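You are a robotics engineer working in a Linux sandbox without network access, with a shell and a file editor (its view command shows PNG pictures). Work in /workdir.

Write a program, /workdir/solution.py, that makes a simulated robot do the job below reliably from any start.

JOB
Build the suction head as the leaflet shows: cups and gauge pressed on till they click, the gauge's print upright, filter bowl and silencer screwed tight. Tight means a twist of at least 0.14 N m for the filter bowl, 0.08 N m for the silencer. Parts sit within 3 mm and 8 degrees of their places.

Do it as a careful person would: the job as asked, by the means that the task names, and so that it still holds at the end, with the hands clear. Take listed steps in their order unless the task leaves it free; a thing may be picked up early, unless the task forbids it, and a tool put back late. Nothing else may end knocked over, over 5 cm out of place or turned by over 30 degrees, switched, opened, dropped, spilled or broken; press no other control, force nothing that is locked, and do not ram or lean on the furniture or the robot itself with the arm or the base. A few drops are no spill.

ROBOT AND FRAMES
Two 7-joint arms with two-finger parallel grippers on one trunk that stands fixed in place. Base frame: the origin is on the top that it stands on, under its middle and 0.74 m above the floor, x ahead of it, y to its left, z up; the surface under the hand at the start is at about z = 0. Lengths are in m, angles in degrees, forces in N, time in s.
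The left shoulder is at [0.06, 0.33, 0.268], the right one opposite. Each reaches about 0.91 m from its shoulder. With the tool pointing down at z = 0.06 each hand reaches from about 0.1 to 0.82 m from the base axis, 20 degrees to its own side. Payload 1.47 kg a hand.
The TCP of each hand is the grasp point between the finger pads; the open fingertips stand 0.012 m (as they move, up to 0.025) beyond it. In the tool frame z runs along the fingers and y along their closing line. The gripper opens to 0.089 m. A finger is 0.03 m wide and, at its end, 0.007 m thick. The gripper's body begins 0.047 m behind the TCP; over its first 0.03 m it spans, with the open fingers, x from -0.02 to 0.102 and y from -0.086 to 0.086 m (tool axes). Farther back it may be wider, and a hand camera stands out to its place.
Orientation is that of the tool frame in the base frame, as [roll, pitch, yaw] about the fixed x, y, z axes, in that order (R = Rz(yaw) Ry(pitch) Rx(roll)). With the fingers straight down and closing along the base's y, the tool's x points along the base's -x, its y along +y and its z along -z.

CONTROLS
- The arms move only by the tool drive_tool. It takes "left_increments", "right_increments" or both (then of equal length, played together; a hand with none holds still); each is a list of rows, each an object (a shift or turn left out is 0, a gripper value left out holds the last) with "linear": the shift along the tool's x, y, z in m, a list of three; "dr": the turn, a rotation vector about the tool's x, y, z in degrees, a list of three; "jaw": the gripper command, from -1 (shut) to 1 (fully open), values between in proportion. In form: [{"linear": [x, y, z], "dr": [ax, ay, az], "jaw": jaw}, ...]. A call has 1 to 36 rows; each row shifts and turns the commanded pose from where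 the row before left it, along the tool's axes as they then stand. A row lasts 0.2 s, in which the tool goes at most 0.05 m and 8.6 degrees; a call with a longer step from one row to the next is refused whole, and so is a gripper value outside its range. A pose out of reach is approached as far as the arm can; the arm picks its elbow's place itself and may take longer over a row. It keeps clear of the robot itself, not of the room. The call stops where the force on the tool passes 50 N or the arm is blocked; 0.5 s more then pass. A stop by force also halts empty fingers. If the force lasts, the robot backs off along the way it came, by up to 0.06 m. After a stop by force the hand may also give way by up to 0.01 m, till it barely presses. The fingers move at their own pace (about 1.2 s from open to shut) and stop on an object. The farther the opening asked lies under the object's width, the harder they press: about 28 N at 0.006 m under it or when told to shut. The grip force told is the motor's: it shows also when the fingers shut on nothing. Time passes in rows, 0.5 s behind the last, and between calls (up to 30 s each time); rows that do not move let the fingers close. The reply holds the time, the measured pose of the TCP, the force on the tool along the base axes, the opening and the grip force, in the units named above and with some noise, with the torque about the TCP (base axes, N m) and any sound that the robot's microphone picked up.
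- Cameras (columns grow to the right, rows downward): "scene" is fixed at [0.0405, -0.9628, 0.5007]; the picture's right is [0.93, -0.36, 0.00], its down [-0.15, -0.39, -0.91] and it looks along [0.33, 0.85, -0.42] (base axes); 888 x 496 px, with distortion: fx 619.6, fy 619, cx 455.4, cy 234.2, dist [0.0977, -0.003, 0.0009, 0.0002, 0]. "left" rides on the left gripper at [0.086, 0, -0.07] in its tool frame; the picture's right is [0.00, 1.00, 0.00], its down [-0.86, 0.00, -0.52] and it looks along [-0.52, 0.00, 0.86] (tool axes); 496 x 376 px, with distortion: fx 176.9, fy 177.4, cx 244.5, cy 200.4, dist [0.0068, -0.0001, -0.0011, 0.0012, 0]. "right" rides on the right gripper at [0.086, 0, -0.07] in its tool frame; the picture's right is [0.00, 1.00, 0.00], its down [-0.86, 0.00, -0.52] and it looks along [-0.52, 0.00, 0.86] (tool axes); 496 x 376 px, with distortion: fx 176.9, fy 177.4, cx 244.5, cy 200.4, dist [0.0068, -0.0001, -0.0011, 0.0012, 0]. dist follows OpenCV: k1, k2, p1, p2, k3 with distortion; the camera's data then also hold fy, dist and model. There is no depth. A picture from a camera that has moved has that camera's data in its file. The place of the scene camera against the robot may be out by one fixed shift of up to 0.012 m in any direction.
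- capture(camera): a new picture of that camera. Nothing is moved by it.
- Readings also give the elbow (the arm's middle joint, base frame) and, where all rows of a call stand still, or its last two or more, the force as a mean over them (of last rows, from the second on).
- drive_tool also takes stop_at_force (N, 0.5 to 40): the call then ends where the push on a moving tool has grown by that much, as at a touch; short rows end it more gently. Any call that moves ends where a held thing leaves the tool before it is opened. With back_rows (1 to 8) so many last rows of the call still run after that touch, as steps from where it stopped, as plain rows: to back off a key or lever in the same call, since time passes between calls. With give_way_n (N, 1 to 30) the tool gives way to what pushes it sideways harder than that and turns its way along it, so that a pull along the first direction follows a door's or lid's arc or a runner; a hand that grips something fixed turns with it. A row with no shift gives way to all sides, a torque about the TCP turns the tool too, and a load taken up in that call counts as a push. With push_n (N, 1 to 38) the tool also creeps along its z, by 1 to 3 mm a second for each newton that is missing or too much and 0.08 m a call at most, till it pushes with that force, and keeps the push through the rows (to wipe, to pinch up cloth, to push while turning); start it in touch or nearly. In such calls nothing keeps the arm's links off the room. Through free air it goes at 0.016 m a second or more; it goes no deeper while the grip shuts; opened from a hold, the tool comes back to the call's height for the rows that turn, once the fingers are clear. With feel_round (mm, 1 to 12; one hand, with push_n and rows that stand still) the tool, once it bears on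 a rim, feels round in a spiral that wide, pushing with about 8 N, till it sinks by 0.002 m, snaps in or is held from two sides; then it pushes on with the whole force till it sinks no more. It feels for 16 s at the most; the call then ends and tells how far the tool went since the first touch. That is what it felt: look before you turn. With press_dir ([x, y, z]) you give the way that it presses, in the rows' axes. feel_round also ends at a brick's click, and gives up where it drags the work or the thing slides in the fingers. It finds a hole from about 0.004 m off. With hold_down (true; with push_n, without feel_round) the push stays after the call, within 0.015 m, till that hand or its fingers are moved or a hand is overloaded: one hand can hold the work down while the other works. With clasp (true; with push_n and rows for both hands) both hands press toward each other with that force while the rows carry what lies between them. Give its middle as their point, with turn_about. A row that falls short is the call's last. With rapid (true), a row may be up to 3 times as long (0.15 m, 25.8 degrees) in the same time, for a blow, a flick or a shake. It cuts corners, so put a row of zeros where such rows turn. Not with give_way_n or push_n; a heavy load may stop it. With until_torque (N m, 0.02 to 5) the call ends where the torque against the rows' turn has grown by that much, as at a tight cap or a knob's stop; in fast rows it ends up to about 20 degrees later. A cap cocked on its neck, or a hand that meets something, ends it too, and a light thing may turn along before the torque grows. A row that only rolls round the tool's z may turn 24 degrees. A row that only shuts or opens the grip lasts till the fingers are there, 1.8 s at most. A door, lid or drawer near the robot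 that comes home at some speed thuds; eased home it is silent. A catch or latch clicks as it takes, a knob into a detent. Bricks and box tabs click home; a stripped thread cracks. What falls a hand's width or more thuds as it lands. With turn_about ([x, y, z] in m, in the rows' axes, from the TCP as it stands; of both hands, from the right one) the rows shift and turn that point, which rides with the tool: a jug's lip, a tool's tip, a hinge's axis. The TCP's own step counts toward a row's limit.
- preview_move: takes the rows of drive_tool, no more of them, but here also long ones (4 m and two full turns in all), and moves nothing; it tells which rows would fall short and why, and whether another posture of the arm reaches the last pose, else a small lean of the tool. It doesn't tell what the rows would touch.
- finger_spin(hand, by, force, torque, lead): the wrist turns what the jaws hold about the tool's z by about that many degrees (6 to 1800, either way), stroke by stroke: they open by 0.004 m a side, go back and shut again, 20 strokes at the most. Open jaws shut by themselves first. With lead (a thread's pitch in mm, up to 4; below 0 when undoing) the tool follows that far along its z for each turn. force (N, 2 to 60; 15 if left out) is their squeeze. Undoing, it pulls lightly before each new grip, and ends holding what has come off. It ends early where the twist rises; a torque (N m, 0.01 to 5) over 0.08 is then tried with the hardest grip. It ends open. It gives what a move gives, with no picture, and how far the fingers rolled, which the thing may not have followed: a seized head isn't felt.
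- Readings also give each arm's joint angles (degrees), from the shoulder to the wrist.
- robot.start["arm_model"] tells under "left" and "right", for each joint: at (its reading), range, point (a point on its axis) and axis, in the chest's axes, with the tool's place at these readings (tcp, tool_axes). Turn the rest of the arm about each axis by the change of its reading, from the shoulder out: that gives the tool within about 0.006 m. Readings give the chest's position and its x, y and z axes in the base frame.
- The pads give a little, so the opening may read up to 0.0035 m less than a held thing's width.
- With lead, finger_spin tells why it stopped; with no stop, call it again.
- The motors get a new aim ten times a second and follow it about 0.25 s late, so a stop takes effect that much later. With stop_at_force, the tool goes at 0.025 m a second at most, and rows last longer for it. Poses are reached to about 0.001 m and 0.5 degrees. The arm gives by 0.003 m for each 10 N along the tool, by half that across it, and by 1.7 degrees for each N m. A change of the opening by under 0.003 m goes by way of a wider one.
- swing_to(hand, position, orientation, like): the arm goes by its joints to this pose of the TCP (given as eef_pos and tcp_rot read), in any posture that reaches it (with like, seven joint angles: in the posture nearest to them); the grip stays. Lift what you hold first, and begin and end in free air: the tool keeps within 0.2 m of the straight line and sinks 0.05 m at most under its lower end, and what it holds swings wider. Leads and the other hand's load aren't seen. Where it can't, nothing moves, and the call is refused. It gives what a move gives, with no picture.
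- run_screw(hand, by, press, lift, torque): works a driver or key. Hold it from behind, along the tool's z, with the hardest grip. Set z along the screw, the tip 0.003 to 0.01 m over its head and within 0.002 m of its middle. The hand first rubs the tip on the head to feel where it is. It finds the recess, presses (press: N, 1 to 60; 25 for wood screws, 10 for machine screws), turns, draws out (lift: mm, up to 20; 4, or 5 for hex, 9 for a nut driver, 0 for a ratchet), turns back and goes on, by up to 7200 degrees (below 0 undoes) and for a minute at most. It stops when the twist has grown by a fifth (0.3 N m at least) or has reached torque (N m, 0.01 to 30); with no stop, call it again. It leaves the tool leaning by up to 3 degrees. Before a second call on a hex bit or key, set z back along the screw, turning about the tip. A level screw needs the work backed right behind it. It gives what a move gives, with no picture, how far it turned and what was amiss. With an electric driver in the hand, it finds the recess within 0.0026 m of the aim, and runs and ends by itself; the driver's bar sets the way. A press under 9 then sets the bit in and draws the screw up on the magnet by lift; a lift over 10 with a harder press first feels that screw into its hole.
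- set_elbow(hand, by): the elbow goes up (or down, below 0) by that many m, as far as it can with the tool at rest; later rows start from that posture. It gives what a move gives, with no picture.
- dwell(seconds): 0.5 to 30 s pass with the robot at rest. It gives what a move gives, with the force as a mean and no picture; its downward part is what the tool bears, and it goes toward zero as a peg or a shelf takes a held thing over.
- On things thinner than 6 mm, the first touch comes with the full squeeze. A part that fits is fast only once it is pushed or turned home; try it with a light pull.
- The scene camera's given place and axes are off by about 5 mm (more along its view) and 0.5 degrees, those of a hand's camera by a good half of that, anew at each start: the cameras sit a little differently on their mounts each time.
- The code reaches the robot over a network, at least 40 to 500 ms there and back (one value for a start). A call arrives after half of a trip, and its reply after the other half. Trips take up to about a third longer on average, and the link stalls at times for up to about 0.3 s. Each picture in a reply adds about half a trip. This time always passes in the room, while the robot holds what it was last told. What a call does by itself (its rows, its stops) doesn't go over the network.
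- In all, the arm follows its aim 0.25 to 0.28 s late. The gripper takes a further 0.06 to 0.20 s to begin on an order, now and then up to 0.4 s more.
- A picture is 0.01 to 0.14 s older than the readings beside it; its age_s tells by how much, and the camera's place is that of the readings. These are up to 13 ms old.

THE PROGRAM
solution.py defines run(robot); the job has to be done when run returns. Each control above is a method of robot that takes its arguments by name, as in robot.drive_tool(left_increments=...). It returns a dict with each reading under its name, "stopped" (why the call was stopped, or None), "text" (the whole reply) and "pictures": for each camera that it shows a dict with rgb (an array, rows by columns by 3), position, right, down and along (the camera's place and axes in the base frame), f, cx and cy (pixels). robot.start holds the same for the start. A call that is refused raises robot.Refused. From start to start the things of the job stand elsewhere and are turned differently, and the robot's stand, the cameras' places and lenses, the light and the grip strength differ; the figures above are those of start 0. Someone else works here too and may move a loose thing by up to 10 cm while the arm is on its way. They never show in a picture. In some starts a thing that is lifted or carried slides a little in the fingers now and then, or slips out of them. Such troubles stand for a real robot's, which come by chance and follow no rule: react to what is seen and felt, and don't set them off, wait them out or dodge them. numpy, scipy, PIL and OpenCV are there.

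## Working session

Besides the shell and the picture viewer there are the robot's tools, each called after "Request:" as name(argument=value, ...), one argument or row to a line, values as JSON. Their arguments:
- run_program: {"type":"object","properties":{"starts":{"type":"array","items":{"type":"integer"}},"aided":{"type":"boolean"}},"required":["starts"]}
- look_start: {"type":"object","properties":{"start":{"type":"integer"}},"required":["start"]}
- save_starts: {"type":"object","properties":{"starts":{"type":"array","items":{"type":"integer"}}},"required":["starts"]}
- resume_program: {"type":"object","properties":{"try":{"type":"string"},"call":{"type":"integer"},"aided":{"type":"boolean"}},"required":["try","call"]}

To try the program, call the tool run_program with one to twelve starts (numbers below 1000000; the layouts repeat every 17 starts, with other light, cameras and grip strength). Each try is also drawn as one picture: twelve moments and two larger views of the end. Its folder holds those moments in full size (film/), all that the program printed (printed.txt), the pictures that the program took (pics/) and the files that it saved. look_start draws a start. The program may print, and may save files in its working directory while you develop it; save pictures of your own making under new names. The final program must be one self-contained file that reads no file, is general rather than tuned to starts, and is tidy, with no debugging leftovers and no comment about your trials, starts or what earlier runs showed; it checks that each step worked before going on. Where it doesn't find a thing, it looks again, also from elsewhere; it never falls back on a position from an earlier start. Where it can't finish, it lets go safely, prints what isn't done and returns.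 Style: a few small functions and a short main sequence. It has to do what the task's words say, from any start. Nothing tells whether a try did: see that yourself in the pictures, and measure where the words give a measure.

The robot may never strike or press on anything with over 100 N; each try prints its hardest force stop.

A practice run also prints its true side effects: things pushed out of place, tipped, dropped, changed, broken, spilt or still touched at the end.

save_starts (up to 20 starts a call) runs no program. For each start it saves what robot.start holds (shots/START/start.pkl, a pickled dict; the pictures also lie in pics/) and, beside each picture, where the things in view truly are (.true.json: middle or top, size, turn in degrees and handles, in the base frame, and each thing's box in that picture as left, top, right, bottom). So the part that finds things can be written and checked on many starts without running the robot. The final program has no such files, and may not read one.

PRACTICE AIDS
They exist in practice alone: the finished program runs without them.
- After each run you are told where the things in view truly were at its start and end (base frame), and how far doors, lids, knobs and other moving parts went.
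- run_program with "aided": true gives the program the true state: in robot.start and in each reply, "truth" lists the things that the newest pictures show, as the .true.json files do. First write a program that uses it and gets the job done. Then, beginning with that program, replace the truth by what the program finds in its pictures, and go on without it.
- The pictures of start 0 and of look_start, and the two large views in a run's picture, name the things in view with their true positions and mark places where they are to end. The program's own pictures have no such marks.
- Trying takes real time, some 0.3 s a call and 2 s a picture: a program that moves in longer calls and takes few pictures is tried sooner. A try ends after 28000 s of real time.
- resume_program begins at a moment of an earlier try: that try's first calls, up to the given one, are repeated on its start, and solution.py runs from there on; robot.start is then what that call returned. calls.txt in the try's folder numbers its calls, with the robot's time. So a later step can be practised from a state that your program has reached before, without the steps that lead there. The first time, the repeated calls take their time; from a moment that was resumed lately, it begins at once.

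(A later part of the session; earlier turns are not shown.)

```bash
cd /workdir && wc -l src/* && cat src/a_geometry.py src/b_camera.py src/c_outline.py src/d_plate.py
```

```text
   91 src/a_geometry.py
   91 src/b_camera.py
   73 src/c_outline.py
   36 src/d_plate.py
  205 src/e_arm.py
  136 src/g_parts.py
   71 src/h_table.py
  111 src/i_survey.py
  382 src/j_job.py
 1196 total
from contextlib import suppress
from functools import lru_cache
from itertools import product

import cv2
import numpy as np
from scipy.optimize import least_squares
from scipy.spatial.transform import Rotation

MM = 0.001
UP = np.array([0.0, 0.0, 1.0])
PLATE = np.array([146.5, 56.6, 34.5]) * MM      # half length, half width, height
LEAFLET_HALF_WIDTH, LEAFLET_SLOPE, LEAFLET_DEPTH = 0.21, np.radians(55), 0.2


class Trouble(Exception):
    """A step that didn't work and may be tried again."""


class Gone(Trouble):
    """A part isn't where it was thought to be."""


class Lost(Exception):
    """The job can't be taken further."""


# ---------------------------------------------------------------- geometry

def turn(vector):
    return Rotation.from_rotvec(vector).as_matrix()


def about_z(degrees):
    return turn([0, 0, np.radians(degrees)])


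def about_y(degrees):
    return turn([0, np.radians(degrees), 0])


def length(v):
    return np.linalg.norm(v, axis=-1)


def unit(v):
    return v / np.maximum(length(v), 1e-12)[..., None]


def wrap(degrees):
    return (degrees + 180) % 360 - 180


def ramp(x, low, high):
    return np.clip((x - low) / (high - low), 0, 1)


def grid(*ranges):
    return np.stack(np.meshgrid(*ranges, indexing="ij"), -1)


class Frame:
    def __init__(self, origin, axes=np.eye(3)):
        self.origin, self.axes = np.array(origin, float), axes

    def out(self, points):
        return points @ self.axes.T + self.origin

    def into(self, points):
        return (points - self.origin) @ self.axes

    def carry(self, frame):
        return Frame(self.out(frame.origin), self.axes @ frame.axes)

    def regard(self, frame):
        return Frame(self.into(frame.origin), self.axes.T @ frame.axes)


def on_table(x, y, yaw=0.0):
    return Frame([x, y, 0], about_z(yaw))


def tool_frame(pose):
    """A hand's pose is x, y, z, yaw and lean; with no lean the fingers point straight down."""
    return Frame(pose[:3], about_z(pose[3]) @ about_y(180 - pose[4]))


def heading(direction):
    return np.degrees(np.arctan2(direction[..., 1], direction[..., 0]))


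# ---------------------------------------------------------------- pictures

FINGER_ROW = 226                                # below this row the fingers may hide things


class View:
    """A hand camera's picture. `error` is the camera's shift and turn on its mount."""

    def __init__(self, picture, error):
        self.rgb, self.error = picture["rgb"].astype(np.float32), error
        self.focal, self.centre = np.array([picture["f"], picture["fy"]]), np.array([picture["cx"], picture["cy"]])
        self.dist = picture["dist"]
        axes = np.column_stack([picture["right"], picture["down"], picture["along"]])
        self.given = Frame(picture["position"], Rotation.from_matrix(axes).as_matrix())
        self.tint = tint_against_wood(self.rgb)

    @property
    def eye(self):
        return self.given.out(self.error[:3])

    def project(self, points):
        seen = (points - self.eye) @ (self.given.axes @ turn(self.error[3:]))
        x, y = np.moveaxis(np.clip(seen[..., :2] / np.maximum(seen[..., 2:], 1e-4), -3, 3), -1, 0)
        k1, k2, p1, p2, k3 = self.dist
        r2 = x * x + y * y
        radial = 1 + r2 * (k1 + r2 * (k2 + r2 * k3))
        bent = [x * radial + 2 * p1 * x * y + p2 * (r2 + 2 * x * x), y * radial + 2 * p2 * x * y + p1 * (r2 + 2 * y * y)]
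        return np.stack(bent, -1) * self.focal + self.centre


def tint_against_wood(rgb):
    """Per pixel: log red/green, log green/blue and log brightness, less those of the table's wood nearby."""
    log = np.log(cv2.GaussianBlur(rgb, (0, 0), 0.5) + 8)
    tint = np.dstack([log[..., 0] - log[..., 1], log[..., 1] - log[..., 2], log.mean(2)])
    lit = tint[:FINGER_ROW:2, ::2].reshape(-1, 3)
    lit = lit[lit[:, 2] >= np.percentile(lit[:, 2], 15)]
    warmth = lit[:, 0] + lit[:, 1]
    tint -= np.median(lit[abs(warmth - np.percentile(warmth, 85)) < 0.08], 0)
    wood = woodiness(tint)
    tint[..., 2] -= cv2.blur(wood * tint[..., 2], (61, 61)) / (cv2.blur(wood, (61, 61)) + 0.02)
    return tint


def woodiness(tint):
    return ramp(length(tint[..., :2]), 0.14, 0.07) * ramp(tint[..., 2], -0.9, -0.6)


def sample(image, pixels, smooth=cv2.INTER_LINEAR):
    """The image's values at these pixels; zero outside it."""
    rows = pixels.astype(np.float32).reshape(-1, pixels.shape[-2], 2)
    return cv2.remap(image, rows, None, smooth).reshape(pixels.shape[:-1] + image.shape[2:])


def greyness(tint):
    return ramp(-tint[..., 0] - tint[..., 1], 0.12, 0.26)


def best_match(views, level, template, yaws):
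    """Score, x, y and yaw of the best place for a template of (grey, dark) weights at this height."""
    step = 0.004
    spots = grid(np.arange(0, 0.9, step), np.arange(-0.7, 0.7, step), [level])[:, :, 0]
    looks = [np.dstack([2 * greyness(v.tint) - 1, ramp(-v.tint[..., 2], 0.3, 0.7), np.ones_like(v.tint[..., 0])]) for v in views]
    seen = sum(sample(look[:FINGER_ROW], view.project(spots)) for look, view in zip(looks, views))
    seen = seen / np.maximum(seen[..., 2:], 1)
    around, best = grid(*[np.arange(-62, 63) * step] * 2), (-np.inf,)
    for yaw in yaws:
        weights = template(*np.moveaxis(around @ about_z(yaw)[:2, :2], -1, 0))
        score = sum(cv2.filter2D(seen[..., k], -1, w, borderType=cv2.BORDER_CONSTANT) for k, w in enumerate(weights))
        at = np.unravel_index(score.argmax(), score.shape)
        best = max(best, (score[at], *spots[at][:2], yaw))
    return best


def share(mask):
    return mask / mask.sum()


def plate_template(u, v):
    outside = np.maximum(abs(u) - PLATE[0], abs(v) - PLATE[1])
    boss = np.hypot(u - 0.082, v - 0.028) < 0.016
    return share(outside < 0) - share(abs(outside - 0.014) < 0.01), 0.5 * share(boss)


def leaflet_template(u, v):
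    """The leaflet's foot edge and its two corners; the frame's origin is the middle of that edge."""
    beside, behind = abs(u) - LEAFLET_HALF_WIDTH, abs(v - 0.012) < 0.012
    edge = share(behind & (beside < 0)) - share((abs(v + 0.012) < 0.012) & (beside < 0))
    corners = share(behind & (abs(beside + 0.015) < 0.015)) - share(behind & (abs(beside - 0.015) < 0.015))
    return [0.75 * edge + 0.25 * corners]


# ---------------------------------------------------------------- fitting outlines to pictures

def hidden(profile, points, eye):
    """Which points a solid of revolution hides from the eye; all in the solid's frame."""
    ray = points[:, None] + unit(eye - points)[:, None] * np.arange(0.0005, 0.06, 0.001)[:, None]
    radius = np.interp(ray[..., 2], profile[:, 1], profile[:, 0], 0, 0)
    return (length(ray[..., :2]) < radius - 5e-5).any(1)


def ring(radius, height, angles):
    return np.stack(np.broadcast_arrays(radius * np.cos(angles), radius * np.sin(angles), height), -1)


def line(a, b, count):
    return a + (b - a) * np.arange(0.5, count)[:, None] / count, np.tile(unit(b - a), (count, 1))


def outline(profile, eye):
    """Points and tangents of the rims and flanks that the eye sees of a solid of revolution."""
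    angles = np.arange(24) * np.pi / 12
    pieces = [(ring(r, z, angles), ring(1, 0, angles + np.pi / 2)) for r, z in profile]
    for (r0, z0), (r1, z1) in zip(profile, profile[1:]):
        graze = (r0 + (r1 - r0) * (eye[2] - z0) / max(z1 - z0, 1e-6)) / length(eye[:2])
        if z1 - z0 > 0.003 and abs(graze) < 1:
            for angle in np.arctan2(eye[1], eye[0]) + np.arccos(graze) * np.array([-1, 1]):
                pieces.append(line(ring(r0, z0, angle), ring(r1, z1, angle), int((z1 - z0) / 0.003) + 1))
    points, tangents = map(np.vstack, zip(*pieces))
    seen = ~hidden(profile, points, eye)
    return points[seen], tangents[seen]


def nearest_edges(view, points, tangents, reach):
    """For each outline point: the edge within `reach` pixels across it, that direction, and the edge's weight."""
    pixels = view.project(points)
    across = unit(view.project(points + tangents * 1e-4) - pixels)[:, ::-1] * [1, -1]
    steps = np.arange(-reach - 1, reach + 1.01, 0.25)
    strip = sample(view.rgb, pixels[:, None] + across[:, None] * steps[:, None], cv2.INTER_CUBIC)
    slope = cv2.GaussianBlur(length(strip[:, 4:] - strip[:, :-4]), (5, 1), 1)
    before, peak, after, steps = slope[:, :-2], slope[:, 1:-1], slope[:, 2:], steps[3:-3]
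    worth = peak * (peak >= np.maximum(before, after)) * np.exp(-0.5 * (steps / reach) ** 2)
    best = np.arange(len(pixels)), worth.argmax(1)
    shift = steps[best[1]] + 0.125 * (before - after)[best] / np.minimum((before - 2 * peak + after)[best], -1e-6)
    inside = ((pixels > 4) & (pixels < np.array(view.rgb.shape[1::-1]) - 5)).all(1)
    weight = ramp(peak[best] / np.sqrt(abs(strip).mean((1, 2)) + 10), 0.4, 1.8) * inside * (worth[best] > 0)
    return pixels + across * np.clip(shift, -reach, reach)[:, None], across, weight


def fit_outline(views, shape, place, values, reaches, slack=np.inf):
    """Adjust `values` until the outline `shape(eye)`, put in the frame `place(values)`, lies on the pictures' edges.

    `slack` tells how far each value may be expected to stray. Also returns the share of the outline that is found.
    """
    first = values = np.array(values, float)
    for reach in reaches:
        frame, matches = place(values), []
        for view in views:
            points, tangents = shape(frame.into(view.eye))
            matches.append((view, points, *nearest_edges(view, frame.out(points), tangents @ frame.axes.T, reach)))

        def gaps(trial):
            moved = place(trial)
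            return np.concatenate([((view.project(moved.out(points)) - edges) * across).sum(1)
                                   for view, points, edges, across, _ in matches])

        weights = np.concatenate([match[-1] for match in matches])
        values = least_squares(lambda trial: np.append(gaps(trial) * weights, (trial - first) / slack), values,
                               loss="cauchy", f_scale=reach / 4, x_scale="jac", max_nfev=5).x
    edges = np.vstack([match[2] for match in matches])
    sides = (heading(edges - (edges.min(0) + edges.max(0)) / 2) // 45 % 8).astype(int)
    found = np.bincount(sides, np.sqrt(weights) * np.exp(-gaps(values) ** 2), 8) / np.maximum(np.bincount(sides, None, 8), 1)
    return values, np.mean(np.sqrt(found)) ** 2


def stem(top):
    return [(5.8, 34.5), (5.8, top - 10), (3.6, top - 10), (3.6, top)]


STUDS = [((u, v), stem(81 if u != -55 else 67)) for u in (-122, -55, 12) for v in (35, -35)] + [
    ((70, -35), [(4.8, 34.5), (4.8, 44.7)]), ((128, -32), [(4.6, 34.5), (4.6, 43.8)]),
    ((82, 28), [(16.8, 34.5), (16.8, 43), (5, 43), (5, 53)])]


def plate_outline(eye):
    corners = PLATE * [[1, 1, 1], [-1, 1, 1], [-1, -1, 1], [1, -1, 1]]
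    pieces = [line(a, b, 40) for a, b in zip(corners, np.roll(corners, 1, 0))]
    for spot, profile in STUDS:
        foot = np.append(spot, 0) * MM
        points, tangents = outline(np.array(profile) * MM, eye - foot)
        pieces.append((points + foot, tangents))
    return map(np.vstack, zip(*pieces))


def calibrate(arms, views, guess):
    """Fit the plate's place and the mounting of both hand cameras to pictures of the bare plate."""
    def place(values):
        for arm, error in zip(arms, values[3:].reshape(2, 6)):
            arm.camera_error[:] = error
        return on_table(*values[:3])

    slack = [0.1, 0.1, 30] + 2 * ([0.004] * 3 + [0.01] * 3)
    values = [*guess.origin[:2], heading(guess.axes[:, 0]), *np.zeros(12)]
    values, _ = fit_outline(views, plate_outline, place, values, (8, 6, 4, 3, 2, 1.5, 1.25), slack)
    found = max(fit_outline([view], plate_outline, place, values, [1.25], 1e-9)[1] for view in views)
    note("calibrated", values[:3], values[3:] * 1000, found)
    if found < 0.25:
        raise Lost("the plate doesn't look as it should")
    return place(values)
```

```bash
cd /workdir && cat src/e_arm.py src/g_parts.py
```

```text
# ---------------------------------------------------------------- the arms

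OPEN = 0.089
CARRY = 0.175                                   # height of the hand on its ways
BACK = 0.075                                    # from this far behind a grasp the camera sees the part best
WRIST = 0.25                                    # the wrist is this far behind the TCP
BERTH = 0.22                                    # ways keep this far from the trunk and the arms' bases


class Arm:
    def __init__(self, robot, side):
        self.robot, self.side, self.reply, self.heard = robot, side, robot.start, ""
        model = robot.start["arm_model"][side]
        self.shoulder, self.shoulder_height = np.array(model["point"][0][:2]), robot.start["chest position"][2]
        self.base_sense, self.wrist_sense = np.sign([model["axis"][0][2], model["axis"][6][2] * -model["tool_axes"][2][2]])
        self.camera_error, self.parked, self.other = np.zeros(6), False, None
        self.held = None                        # the part between the fingers, in the tool frame
        self.tried = []                         # the poses tried for the present step
        self.trail = []                         # the free poses that the hand has come through

    def read(self, name):
        return np.array(self.reply[f"{self.side}_{name}"])

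    def frame(self):
        return Frame(self.read("eef_pos"), Rotation.from_euler("xyz", self.read("tcp_rot"), degrees=True).as_matrix())

    def distance(self, points):
        return length(points[..., :2] - self.shoulder)

    def bearing(self, points):
        return heading(points[..., :2] - self.shoulder)

    def twist(self, poses):
        """The yaw against the bearing from the shoulder; the wrist can turn it from about 0 to 360."""
        return poses[..., 3] - self.bearing(poses)

    def wrist(self):
        """How far the last joint is wound from its middle, in the sense of the yaw."""
        return self.wrist_sense * self.read("joint angles")[6]

    def pose(self):
        tool = self.frame()
        yaw, lean = np.degrees(np.arctan2([-tool.axes[0, 1], -tool.axes[2, 0]], [tool.axes[1, 1], -tool.axes[2, 2]]))
        wound = self.bearing(tool.origin) + 180 + self.wrist()
        return np.array([*tool.origin, wound + wrap(yaw - wound), lean])

    def rows(self, poses, step=0.048, swing=8.4):
        rows, here = [], self.frame()
        for there in map(tool_frame, poses):
            shift, spin = here.into(there.origin), Rotation.from_matrix(here.axes.T @ there.axes).as_rotvec()
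            count = int(max(length(shift) / step, np.degrees(length(spin)) / swing)) + 1
            rows += [{"linear": (shift / count @ turn(spin * k / count)).tolist(), "dr": np.degrees(spin / count).tolist()}
                     for k in range(count)]
            here = there
        return rows

    def drive(self, rows, **options):
        """Play the rows; returns why they were stopped, if they were."""
        for k in range(0, len(rows), 36):
            self.reply = self.robot.drive_tool(**{f"{self.side}_increments": rows[k:k + 36]}, **options)
            self.heard += str(self.reply.get("heard", ""))
            if self.held and (self.read("width") < 0.012 or "left the tool" in self.reply["text"]):
                self.grip(2 * self.held.kind.radius + 0.012)        # it may still hang by an edge
                raise Trouble("the part slipped out of the fingers")
            if self.reply["stopped"]:
                return self.reply["stopped"]

    def reaches(self, poses):
        try:
            preview = self.robot.preview_move(**{f"{self.side}_increments": self.rows(poses, 9, 999)})
        except self.robot.Refused:
            return False
        return "every row is in reach" in preview["text"]

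    def move(self, *poses, **options):
        return self.drive(self.rows(poses), **options)

    def settle(self, pose, within):
        """Go to a pose nearby and correct the small error with which a move ends."""
        for _ in range(4):
            self.move(pose)
            if length(self.pose()[:2] - pose[:2]) < within:
                break

    def withdraw(self):
        if self.pose()[2] < CARRY - 0.02:
            self.move(*way_up(self.pose()))

    def back_out(self):
        """Go back a stretch of the way that the hand came."""
        self.withdraw()
        self.move(*self.trail[:-13:-1])
        self.trail = self.trail[:-12]

    def is_wound_up(self):
        """Whether the upper arm or the forearm has rolled over, which narrows the reach."""
        return abs(self.read("joint angles")[[2, 4]]).max() > 110

    def unwind(self):
        """Swing the arm into its usual posture, elbow up; the hand ends where it was."""
        pose = self.pose()
        usual = [self.base_sense * self.bearing(pose), -20, 0, 125, 0, 75, self.wrist_sense * wrap(self.twist(pose) - 180)]
        with suppress(self.robot.Refused):
            self.reply = self.robot.swing_to(hand=self.side, position=self.read("eef_pos").tolist(),
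                                             orientation=self.read("tcp_rot").tolist(), like=list(map(float, usual)))

    def lower(self, depth, force):
        return self.drive([{"linear": (self.frame().axes[2] * -depth / 4).tolist()}] * 4, stop_at_force=force)

    def push(self, force, **options):
        self.drive([{}] * 5, push_n=force, **options)

    def grip(self, opening):
        self.held = None
        self.drive([{"jaw": float(min(2 * opening / OPEN - 1, 1))}])

    def spin(self, **options):
        self.held, self.reply = None, self.robot.finger_spin(hand=self.side, **options)
        return self.reply

    def look(self):
        return View(self.robot.capture(camera=self.side)["pictures"][self.side], self.camera_error)


def backed(pose, distance):
    return np.array([*tool_frame(pose).out(-UP * distance), *pose[3:]])


def way_up(pose):
    """Back along the fingers, then up to the height of the ways."""
    x, y, z, yaw, lean = back = backed(pose, BACK)
    return back, np.array([x, y, max(z, CARRY), yaw, lean])


@lru_cache
def hand_points(opening):
    """Points on the fingers, the gripper's body, the camera and the wrist, in the tool frame."""
    tip = np.sqrt(0.055 ** 2 - (opening / 2 - 0.009) ** 2) - 0.030
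    x, y, back = grid(np.linspace(-0.015, 0.015, 7), np.linspace(0, 1, 4), np.arange(0, 0.071, 0.005)).reshape(-1, 3).T
    finger = np.column_stack([x, opening / 2 + y * np.interp(back, [0, 0.025, 0.04, 0.055], [0.007, 0.012, 0.02, 0.04]), tip - back])
    blocks = [grid(np.linspace(*x, 7), np.linspace(-y, y, 8), z).reshape(-1, 3) for x, y, z in (
        ((-0.02, 0.02), 0.06, [-0.047]), ((0.02, 0.102), 0.04, [-0.047]),
        ((-0.04, 0.11), 0.05, [-0.077, -0.1, -0.12]), ((-0.05, 0.05), 0.05, [-0.145, -0.17, -0.2, -0.25]))]
    return np.vstack([finger, finger * [1, -1, 1], *blocks])


def hand_at(pose, opening=OPEN):
    """Points on the hand in this pose, and on the forearm's end, which may hang well under the wrist."""
    forearm = backed(pose, WRIST + 0.01)[:3] + ring(0.075, -0.12, np.arange(12) * np.pi / 6)
    return np.vstack([tool_frame(pose).out(hand_points(opening)), forearm[forearm[:, 2] < 0.12]])


def upright(pose):
    """The pose with the fingers straight down and the wrist over the same spot."""
    return np.array([*backed(pose, WRIST)[:2], *pose[2:4], 0])


def route(arm, table, goal):
    """Poses that lead to over the goal: with the hand upright, round the front of the robot and over what is in the way."""
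    here, opening = arm.pose(), round(float(arm.read("width")), 2)
    start, end = upright(here), upright(goal)
    twists = arm.twist(start), arm.twist(end)
    count = min(int(max(length(end[:2] - start[:2]) / 0.04, np.ptp(twists) / 7, abs(end - start)[3] / 7)) + 2, 28)
    way = np.linspace(start, end, count)
    for x, y, *_ in table.robot_posts:
        berth = BERTH ** 2 - (way[:, 1] - y) ** 2
        way[:, 0] = np.maximum(way[:, 0], np.where(berth > 0, x + np.sqrt(abs(berth)), -1))
    way[:, 3] = arm.bearing(way) + np.linspace(*twists, count)
    first, last = (np.linspace(pose, free, 2 + round(abs(pose[4]) / 30))[:-1] for pose, free in ((here, way[0]), (goal, way[-1])))
    way = np.vstack([first[1:], way, last[::-1]])
    way[:, 2] = np.maximum(way[:, 2], CARRY)
    for pose in way:
        while table.clearance(hand_at(pose, opening)) < 0.015:
            pose[2] += 0.02
            if pose[2] > 0.4:
                return None
    return list(way)


def travel(arm, table, goal, *then):
    """Go to the goal if the way there is free and in reach, and so are the poses `then`."""
    arm.withdraw()
    way = route(arm, table, goal)
    if way is None or not arm.reaches([*way, goal, *then]):
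        return False
    arm.trail, arm.parked = arm.trail + way, False
    arm.move(*way, goal)
    return length(arm.pose()[:3] - goal[:3]) < 0.02


def park(arm, table):
    """Take the hand out to a roomy place at its own side, out of the other arm's way, and unwind the arm there."""
    if arm.parked:
        return
    bearings = np.sign(arm.shoulder[1]) * np.array([75, 95, 115, 135, 55])
    spots, twist = ring(0.38, 0.35, np.radians(bearings)) + [*arm.shoulder, 0], np.clip(arm.twist(arm.pose()), 60, 300)
    poses = np.column_stack([spots, bearings + twist, 0 * bearings])
    for _ in range(3):
        if any(travel(arm, table, pose) for pose in sorted(poses, key=lambda pose: -min(table.clearance(hand_at(pose)), 0.2))):
            arm.unwind()
            arm.parked = True
            return
        arm.back_out()


# ---------------------------------------------------------------- the parts

# A paint's tint against wood: on a face that stands, and on one that looks up.
WHITE = (-0.07, -0.12, -0.25), (-0.16, -0.24, 0.5)
BLACK = (-0.02, -0.07, -1.1), (-0.14, -0.25, -0.62)
RED = (0.7, 0.0, -1.0), (0.78, -0.11, -0.5)
BLUE = (-0.5, -0.66, -1.0), (-0.63, -0.74, -0.32)
YELLOW = (0.01, 0.26, -0.4), (-0.07, 0.17, 0.33)
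GLASS = (-0.16, -0.2, -0.45), (-0.23, -0.28, 0.0)
GREY = (-0.07, -0.15, -0.55), (-0.19, -0.31, 0.0)
BRASS = (0.09, 0.25, -0.63), (0.05, 0.45, -0.1)


class Kind:
    """A solid of revolution: radius and height (mm) from the foot up, and the paint between each two of them.

    It is gripped at the height `pinch`, can rest at `tilts` when it has fallen, and counts as seen if it fits by `sure`.
    """

    def __init__(self, name, pinch, tilts, sure, paints, profile):
        self.name, self.pinch, self.tilts, self.sure = name, UP * pinch * MM, tilts, sure
        self.paints, self.profile = np.array(paints), np.array(profile) * MM
        self.radius, self.height = self.profile.max(0)
        self.tube = profile[-1][0] > 0          # it may be mounted either way up


SHORT_SLEEVE = Kind("short sleeve", 19, [90], 0.38, [WHITE] * 3, [(6.4, 0), (10.8, 0), (10.8, 23.2), (6.4, 23.2)])
LONG_SLEEVE = Kind("long sleeve", 28, [90], 0.38, [BLACK] * 3, [(6.4, 0), (10.8, 0), (10.8, 37.1), (6.4, 37.1)])
ELEMENT = Kind("filter element", 26, [90], 0.3, [YELLOW] * 3, [(6.4, 0), (11.7, 0), (11.7, 33.3), (6.4, 33.3)])
SMALL_CUP = Kind("small cup", 18, [80, 180], 0.25, [RED] * 6,
                 [(4.3, 0), (10.8, 0), (10.8, 13.5), (12.8, 17.8), (9.5, 22.5), (14.8, 29.7), (0, 29.7)])
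LARGE_CUP = Kind("large cup", 18, [71, 180], 0.25, [BLUE] * 6,
                 [(4.3, 0), (10.8, 0), (10.8, 13.5), (16.3, 17.6), (10.7, 22.5), (18.9, 29.7), (0, 29.7)])
BOWL = Kind("filter bowl", 44, [90, 180], 0.28, [BLACK, BLACK, GLASS, GLASS],
            [(17.5, 0), (22.2, 0), (22, 13), (20.3, 52), (0, 52)])
SILENCER = Kind("silencer", 36, [90, 180], 0.3, [BRASS, BRASS, GREY, GREY],
                [(5.3, 0), (11, 0), (11, 9), (11, 44.5), (0, 44.5)])
GAUGE = Kind("gauge", 22, [55, 90, 180], 0.28, [BRASS, BRASS, BLACK, BLACK, WHITE],
             [(5.4, 0), (10, 0), (10, 14.2), (19.6, 14.2), (18.2, 30.2), (0, 30.2)])


def likeness(tint, paint):
    hue = length((tint - paint)[..., :2]) / (0.06 + 0.15 * length(paint[..., :2]) + 0.08 * ramp(paint[..., 2], -0.5, -1))
    brightness = (np.maximum(tint[..., 2], -1.1) - paint[..., 2]) / 0.38
    return np.exp(-0.5 * (hue ** 2 + brightness ** 2))


def paint_match(view, kind, frame):
    """How well the picture shows this kind's paints where a part in this frame would be, from 0 to 1."""
    eye, angles, total = frame.into(view.eye), np.arange(48) * np.pi / 24, np.zeros(2)
    for low, high, (shaded, lit) in zip(kind.profile, kind.profile[1:], kind.paints):
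        r, z = (low + (high - low) * np.resize([0.3, 0.5, 0.7], 48)[:, None]).T
        points, normals = ring(r, z, angles), ring(high[1] - low[1], low[0] - high[0], angles)
        area = r * np.maximum((normals * unit(eye - points)).sum(1), 0) * ~hidden(kind.profile, points, eye)
        paint = shaded + (lit - shaded) * np.maximum(unit(normals) @ frame.axes[2], 0)[:, None]
        total += likeness(sample(view.tint, view.project(frame.out(points))), paint) @ area, area.sum()
    return total[0] / total[1]


def blobs(view, paints, height, core, halo, hole=0.0):
    """Places at this height where the picture shows these paints within the radius `core`, but not beyond `halo`."""
    step = 0.002
    spots = grid(*[np.arange(-0.3, 0.3, step)] * 2, [0])[:, :, 0] + [*view.eye[:2], height]
    like = np.max([likeness(view.tint, paint) for paint in np.unique(paints, axis=0)], 0).astype(np.float32)
    radius = length(grid(*[np.arange(-21, 22) * step] * 2))
    template = share((radius >= hole) & (radius < core)) - share(abs(radius - halo - 0.005) < 0.003)
    score = cv2.filter2D(sample(like, view.project(spots)), -1, template)
    return spots[(score > 0.15) & (score == cv2.dilate(score, np.ones((9, 9))))]


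def well_seen(view, point):
    column, row = view.project(point)
    return 20 < column < view.rgb.shape[1] - 20 and 15 < row < FINGER_ROW - 8 and unit(view.eye - point)[2] > 0.5


class Part:
    """A part and its frame: the origin is the middle of its foot, and z runs along its axis. A score over 1 means seen."""

    def __init__(self, kind, frame, score=0.0):
        self.kind, self.frame, self.score = kind, frame, score
        self.middle, self.axis = frame.out(UP * kind.height / 2), frame.axes[:, 2]
        self.lying = abs(self.axis[2]) < 0.9
        self.bottom, self.top = self.span(UP)

    def span(self, direction):
        """From where to where the part reaches along a direction."""
        (radii, heights), along = self.kind.profile.T, self.axis @ direction
        ends = self.frame.origin @ direction + heights * along + np.outer([-1, 1], radii) * np.sqrt(abs(1 - along ** 2))
        return ends.min(), ends.max()

    def refit(self, view, reaches=(3, 1.5)):
        """This part, shifted (and if it lies, turned) on what it rests on to where the picture shows it."""
        def place(values):
            moved = Frame(self.middle + [*values[:2], 0], about_z(values[2] * self.lying))
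            return moved.carry(Frame(self.frame.origin - self.middle, self.frame.axes))

        values, found = fit_outline([view], lambda eye: outline(self.kind.profile, eye), place, np.zeros(3), reaches, [0.005, 0.005, 17])
        frame = place(values)
        score = found * paint_match(view, self.kind, frame) / self.kind.sure
        if self.kind is GAUGE and self.axis[2] > 0.9 and score > 1:
            frame = frame.carry(on_table(0, 0, dial_yaw(view, frame)))
        return Part(self.kind, frame, score)

    def overlaps(self, other):
        return length(self.middle - other.middle) < 0.75 * (self.kind.radius + other.kind.radius)

    def is_gone(self, view):
        top = self.frame.out(ring(0.75 * self.kind.radius, self.kind.height - MM, np.arange(12) * np.pi / 6))
        return well_seen(view, self.middle) and woodiness(sample(view.tint, view.project(top))).mean() > 0.6


def resting(kind, eye, spot, level, yaw, tilt):
    """A part that rests at this level and whose middle the eye sees in the direction of the spot."""
    part = Part(kind, Frame(np.zeros(3), about_z(yaw) @ about_y(tilt)))
    middle = eye + (spot - eye) * (level + part.middle[2] - part.bottom - eye[2]) / (spot - eye)[2]
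    return Part(kind, Frame(middle - part.middle, part.frame.axes))


def dial_yaw(view, frame):
    """By how much the gauge's print (ticks, needle, hub and word) is turned against this frame."""
    def arc(radii, degrees):
        return ring(np.array(radii)[:, None], 0, np.radians(degrees)).reshape(-1, 3)

    ticks, word = np.arange(-35, 216, 25), np.linspace([-7, -9.3, 0], [7, -9.3, 0], 9)
    inked = np.vstack([arc([14.7, 16], ticks), arc(range(3, 15), [-35]), arc([0] * 3, [0]), word])
    blank = arc([14.7, 16], ticks + 12.5)
    ink = cv2.morphologyEx(np.log(view.rgb[..., 1] + 8), cv2.MORPH_BLACKHAT, np.ones((5, 5)))
    trials = grid(*[np.arange(-4, 5) * 0.6] * 2, np.arange(360)).reshape(-1, 3)
    turns = Rotation.from_rotvec(np.outer(np.radians(trials[:, 2]), -UP)).as_matrix()

    def darkness(marks):
        return sample(ink, view.project(frame.out((marks @ turns + trials[:, None] * [1, 1, 0]) * MM + UP * GAUGE.height))).sum(1)

    return wrap(trials[np.argmax(darkness(inked) - darkness(blank)), 2])
```

```bash
cd /workdir && cat src/h_table.py src/i_survey.py
```

```text
# ---------------------------------------------------------------- what is known of the table

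def box_gap(points, half_x, half_y, top):
    x, y, z = np.moveaxis(points, -1, 0)
    return np.max([abs(x) - half_x, abs(y) - half_y, 2 * (z - top)], 0)


def post_gap(points, posts):
    """Gaps to the nearest of some upright cylinders, each given as x, y, radius and top."""
    x, y, z = np.moveaxis(points[..., None], -2, 0)
    return np.maximum(np.hypot(x - posts[:, 0], y - posts[:, 1]) - posts[:, 2], 2 * (z - posts[:, 3])).min(-1)


class Table:
    def __init__(self, plate, leaflet, arms):
        self.plate, self.leaflet, self.loose, self.mounted = plate, leaflet, [], []
        self.robot_posts = [[*arm.shoulder, 0.064, 0.3] for arm in arms] + [[0, 0, 0.05, 0.5]]
        self.wanted = [step.kind for step in STEPS]
        self.upset = None                       # the kind of which a part may have fallen

    def gaps(self, points, parts):
        """Gaps to the plate with its feet and studs, the leaflet, the wall behind that, the robot and these parts."""
        on_plate, (u, v, z) = self.plate.into(points), np.moveaxis(self.leaflet.into(points), -1, 0)
        feet = box_gap(abs(on_plate) - [0.1, 0, 0], 0.013, PLATE[1] + 0.026, 0.014)
        leaflet = np.max([abs(u) - LEAFLET_HALF_WIDTH, z * np.cos(LEAFLET_SLOPE) - v * np.sin(LEAFLET_SLOPE), z - 0.27], 0)
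        studs = [[*self.plate.out(np.append(spot, 0) * MM)[:2], *np.max(profile, 0) * MM] for spot, profile in STUDS]
        posts = [[*(part.middle + part.axis * part.kind.height * along)[:2], part.kind.radius, part.top]
                 for part in parts for along in ((-0.3, 0, 0.3) if part.lying else (0,))]
        return np.min([box_gap(on_plate, *PLATE), feet, leaflet, LEAFLET_DEPTH - v,
                       post_gap(points, np.array(studs + posts + self.robot_posts))], 0)

    def clearance(self, points, but=None):
        return self.gaps(points, [part for part in self.mounted + self.loose if part is not but]).min()

    def may_show(self, view, part):
        """Whether there is room for this part, and the picture would show it."""
        supported = part.bottom < 0.01 or box_gap(self.plate.into(part.middle), *PLATE[:2], 1) < 0
        room = self.gaps(part.middle * [1, 1, 0] + UP * (part.bottom + 0.008), self.mounted) > 0.004
        return (supported and room and well_seen(view, part.middle)
                and self.gaps(np.linspace(part.middle + UP * 0.008, view.eye, 60), self.mounted).min() > 0)

    def standing_parts(self, view, kind):
        (rim, _), (hole, _) = kind.profile[-2:]
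        for top in blobs(view, kind.paints[-1, 1:], kind.height, rim - MM, kind.radius, hole):
            if self.may_show(view, part := Part(kind, on_table(*top[:2]))):
                yield part.refit(view)

    def fallen_parts(self, view, kind):
        """At each patch of this kind's paints, the resting pose that fits best."""
        paints = np.vstack([kind.paints[:, 1], kind.paints.mean(1)])
        turns = [(yaw, tilt) for tilt in [0, *kind.tilts] for yaw in range(0, 360, 30 if tilt % 180 else 360)]
        for spot in blobs(view, paints, kind.radius, kind.radius, np.hypot(kind.radius, kind.height / 2)):
            guesses = [resting(kind, view.eye, spot, level, *turned) for level in (0, PLATE[2]) for turned in turns]
            guesses = [part for part in guesses if self.may_show(view, part) and paint_match(view, kind, part.frame) > 0.3]
            for part in sorted([part.refit(view, (8, 4, 2)) for part in guesses], key=lambda part: part.score)[-2:]:
                yield part.refit(view)

    def add(self, part):
        """List a part as loose, unless something that fits better was seen in its place."""
        rivals = [other for other in self.loose if other.overlaps(part)]
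        if part.score > 1 and all(part.score > other.score for other in rivals):
            self.loose = [other for other in self.loose if other not in rivals] + [part]

    def notice(self, view):
        """Bring the list of loose parts up to date with a picture."""
        self.loose = [part for part in self.loose if not part.is_gone(view)]
        seen = [part for kind in set(self.wanted) for part in self.standing_parts(view, kind)]
        for part in sorted([*seen, *self.fallen_parts(view, self.upset)] if self.upset else seen, key=lambda part: part.score):
            self.add(part)


# ---------------------------------------------------------------- looking round

def effort(arm, poses):
    """Roughly the seconds that it takes the arm to get to these poses."""
    here = arm.pose()
    return np.maximum(length(poses[:, :2] - here[:2]) / 0.2, abs(arm.twist(poses) - arm.twist(here)) / 35)


def in_sight(poses, spots):
    """For each pose of the hand, which spots of the table its camera sees well."""
    away = spots[None, :, :2] - poses[:, None, :2]
    ahead = ring(1, 0, np.radians(poses[:, 3]))[:, None, :2]
    along, aside = (away * ahead).sum(2) + 0.086, (away * ahead[..., ::-1] * [-1, 1]).sum(2)
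    height = poses[:, 2:3] + 0.03
    return (along > -0.22 * height) & (along < 0.78 * height) & (abs(aside) < 0.85 * height)


def table_spots(table):
    """Spots all over the table around the plate."""
    spots = table.plate.out(grid(np.arange(-0.5, 0.51, 0.025), np.arange(-0.3, 0.27, 0.025), [0]).reshape(-1, 3))
    u, v, _ = table.leaflet.into(spots).T
    return spots[((abs(u) > LEAFLET_HALF_WIDTH) | (v < 0)) & (spots[:, 0] > -0.02)]


def sweep(arm, table, height, twists):
    """Yield pictures until all of the table on this arm's side has been in view."""
    poses = grid(np.arange(0.24, 0.66, 0.08), np.arange(-120, 121, 12), twists).reshape(-1, 3)
    places = ring(poses[:, 0], height, np.radians(poses[:, 1])) + [*arm.shoulder, 0]
    poses = np.column_stack([places, poses[:, 1] + poses[:, 2], np.zeros(len(poses))])
    poses, spots = poses[(poses[:, 0] > 0.1) & (length(poses[:, :2]) > 0.2)], table_spots(table)
    sight = in_sight(poses, spots[arm.distance(spots) <= arm.other.distance(spots)])
    park(arm.other, table)
    for _ in range(40):
        best = np.argmax(sight.sum(1) / (8 + effort(arm, poses)))
        if sight[best].sum() <= sight.shape[1] // 100:
            return
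        if table.clearance(hand_at(poses[best])) > 0.03 and travel(arm, table, poses[best]):
            sight[:, sight[best].copy()] = False
            yield arm.look()
        sight[(length(poses[:, :2] - poses[best, :2]) < 0.06) & (abs(wrap(poses[:, 3] - poses[best, 3])) < 30)] = False


def look_at_plate(arm, table):
    """Pictures of the plate from three places, with the camera turned another way at each."""
    twists = (35, 125, 215) if arm.twist(arm.pose()) < 180 else (325, 235, 145)
    park(arm.other, table)
    for u, twist in zip(np.sign(arm.shoulder[1]) * np.array([0.06, 0, -0.06]), twists):
        away = table.plate.out(np.array([u, 0, 0]))[:2] - arm.shoulder
        spot = arm.shoulder + unit(away) * np.clip(length(away), 0.24, 0.64)
        if travel(arm, table, np.array([*spot, CARRY, arm.bearing(spot) + twist, 0])):
            yield arm.look()


def find_plate_and_leaflet(arms):
    """Their rough places, from where the hands stand or else from higher up."""
    views = [arm.look() for arm in arms]
    for twist in (150, 210, 90, 270):
        plate_score, *plate = best_match(views, PLATE[2], plate_template, range(0, 360, 3))
        leaflet_score, *leaflet = best_match(views, 0, leaflet_template, range(plate[2] - 12, plate[2] + 13, 2))
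        note("match", plate_score, leaflet_score)
        if plate_score > 1.4 and leaflet_score > 1:
            return on_table(*plate), on_table(*leaflet)
        for arm in arms:
            start, goal = arm.pose(), np.array([0.36, 0.6 * arm.shoulder[1], 0.38, twist, 0])
            arm.move(*np.linspace([*start[:2], goal[2], start[3], 0], goal, 8))
        views = [arm.look() for arm in arms]
    raise Lost("the plate and the leaflet aren't to be seen")


def survey(arms):
    """Find the plate, the leaflet and the loose parts, and calibrate the hand cameras."""
    table, views = Table(*find_plate_and_leaflet(arms), arms), []
    for arm in arms:
        views += look_at_plate(arm, table)
        views += sweep(arm, table, 0.23, range(30, 331, 60))
    table.plate = calibrate(arms, views, table.plate)
    for view in views:
        table.notice(view)
    return table


def search(arms, table):
    """Yield pictures of the table, each round from elsewhere, and with each picture whether a round is over."""
    arms = sorted(arms, key=lambda arm: arm.parked)
    if not arms[0].parked:
        arms[0].withdraw()
        yield arms[0].look(), False
    for again, (height, twists) in enumerate([(0.2, (60, 180, 300)), (0.26, (120, 240)), (0.18, (90, 150, 210, 270))]):
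        for arm in sorted(arms, key=lambda arm: arm.parked):
            for view in sweep(arm, table, height, twists):
                yield view, again


def find(arms, table, kind):
    """The loose part of this kind to take next. If some are missing, they may have fallen and are looked for."""
    def known(score):
        return [part for part in table.loose if part.kind is kind and part.score > score]

    if len(known(1.2)) < table.wanted.count(kind):
        table.upset = kind
        for view, again in search(arms, table):
            table.notice(view)
            note("search", [(p.middle * 1000, p.axis[2], p.score) for p in known(0)])
            if len(known(1.2)) >= table.wanted.count(kind) or again and known(1):
                break
    if not known(1):
        raise Lost(f"no {kind.name} is to be seen")
    working = min(arms, key=lambda arm: arm.parked)
    return max(known(1), key=lambda part: min(part.score, 1.3) + 0.1 * (part.bottom > 0.01) - 0.1 * working.distance(part.middle))
```

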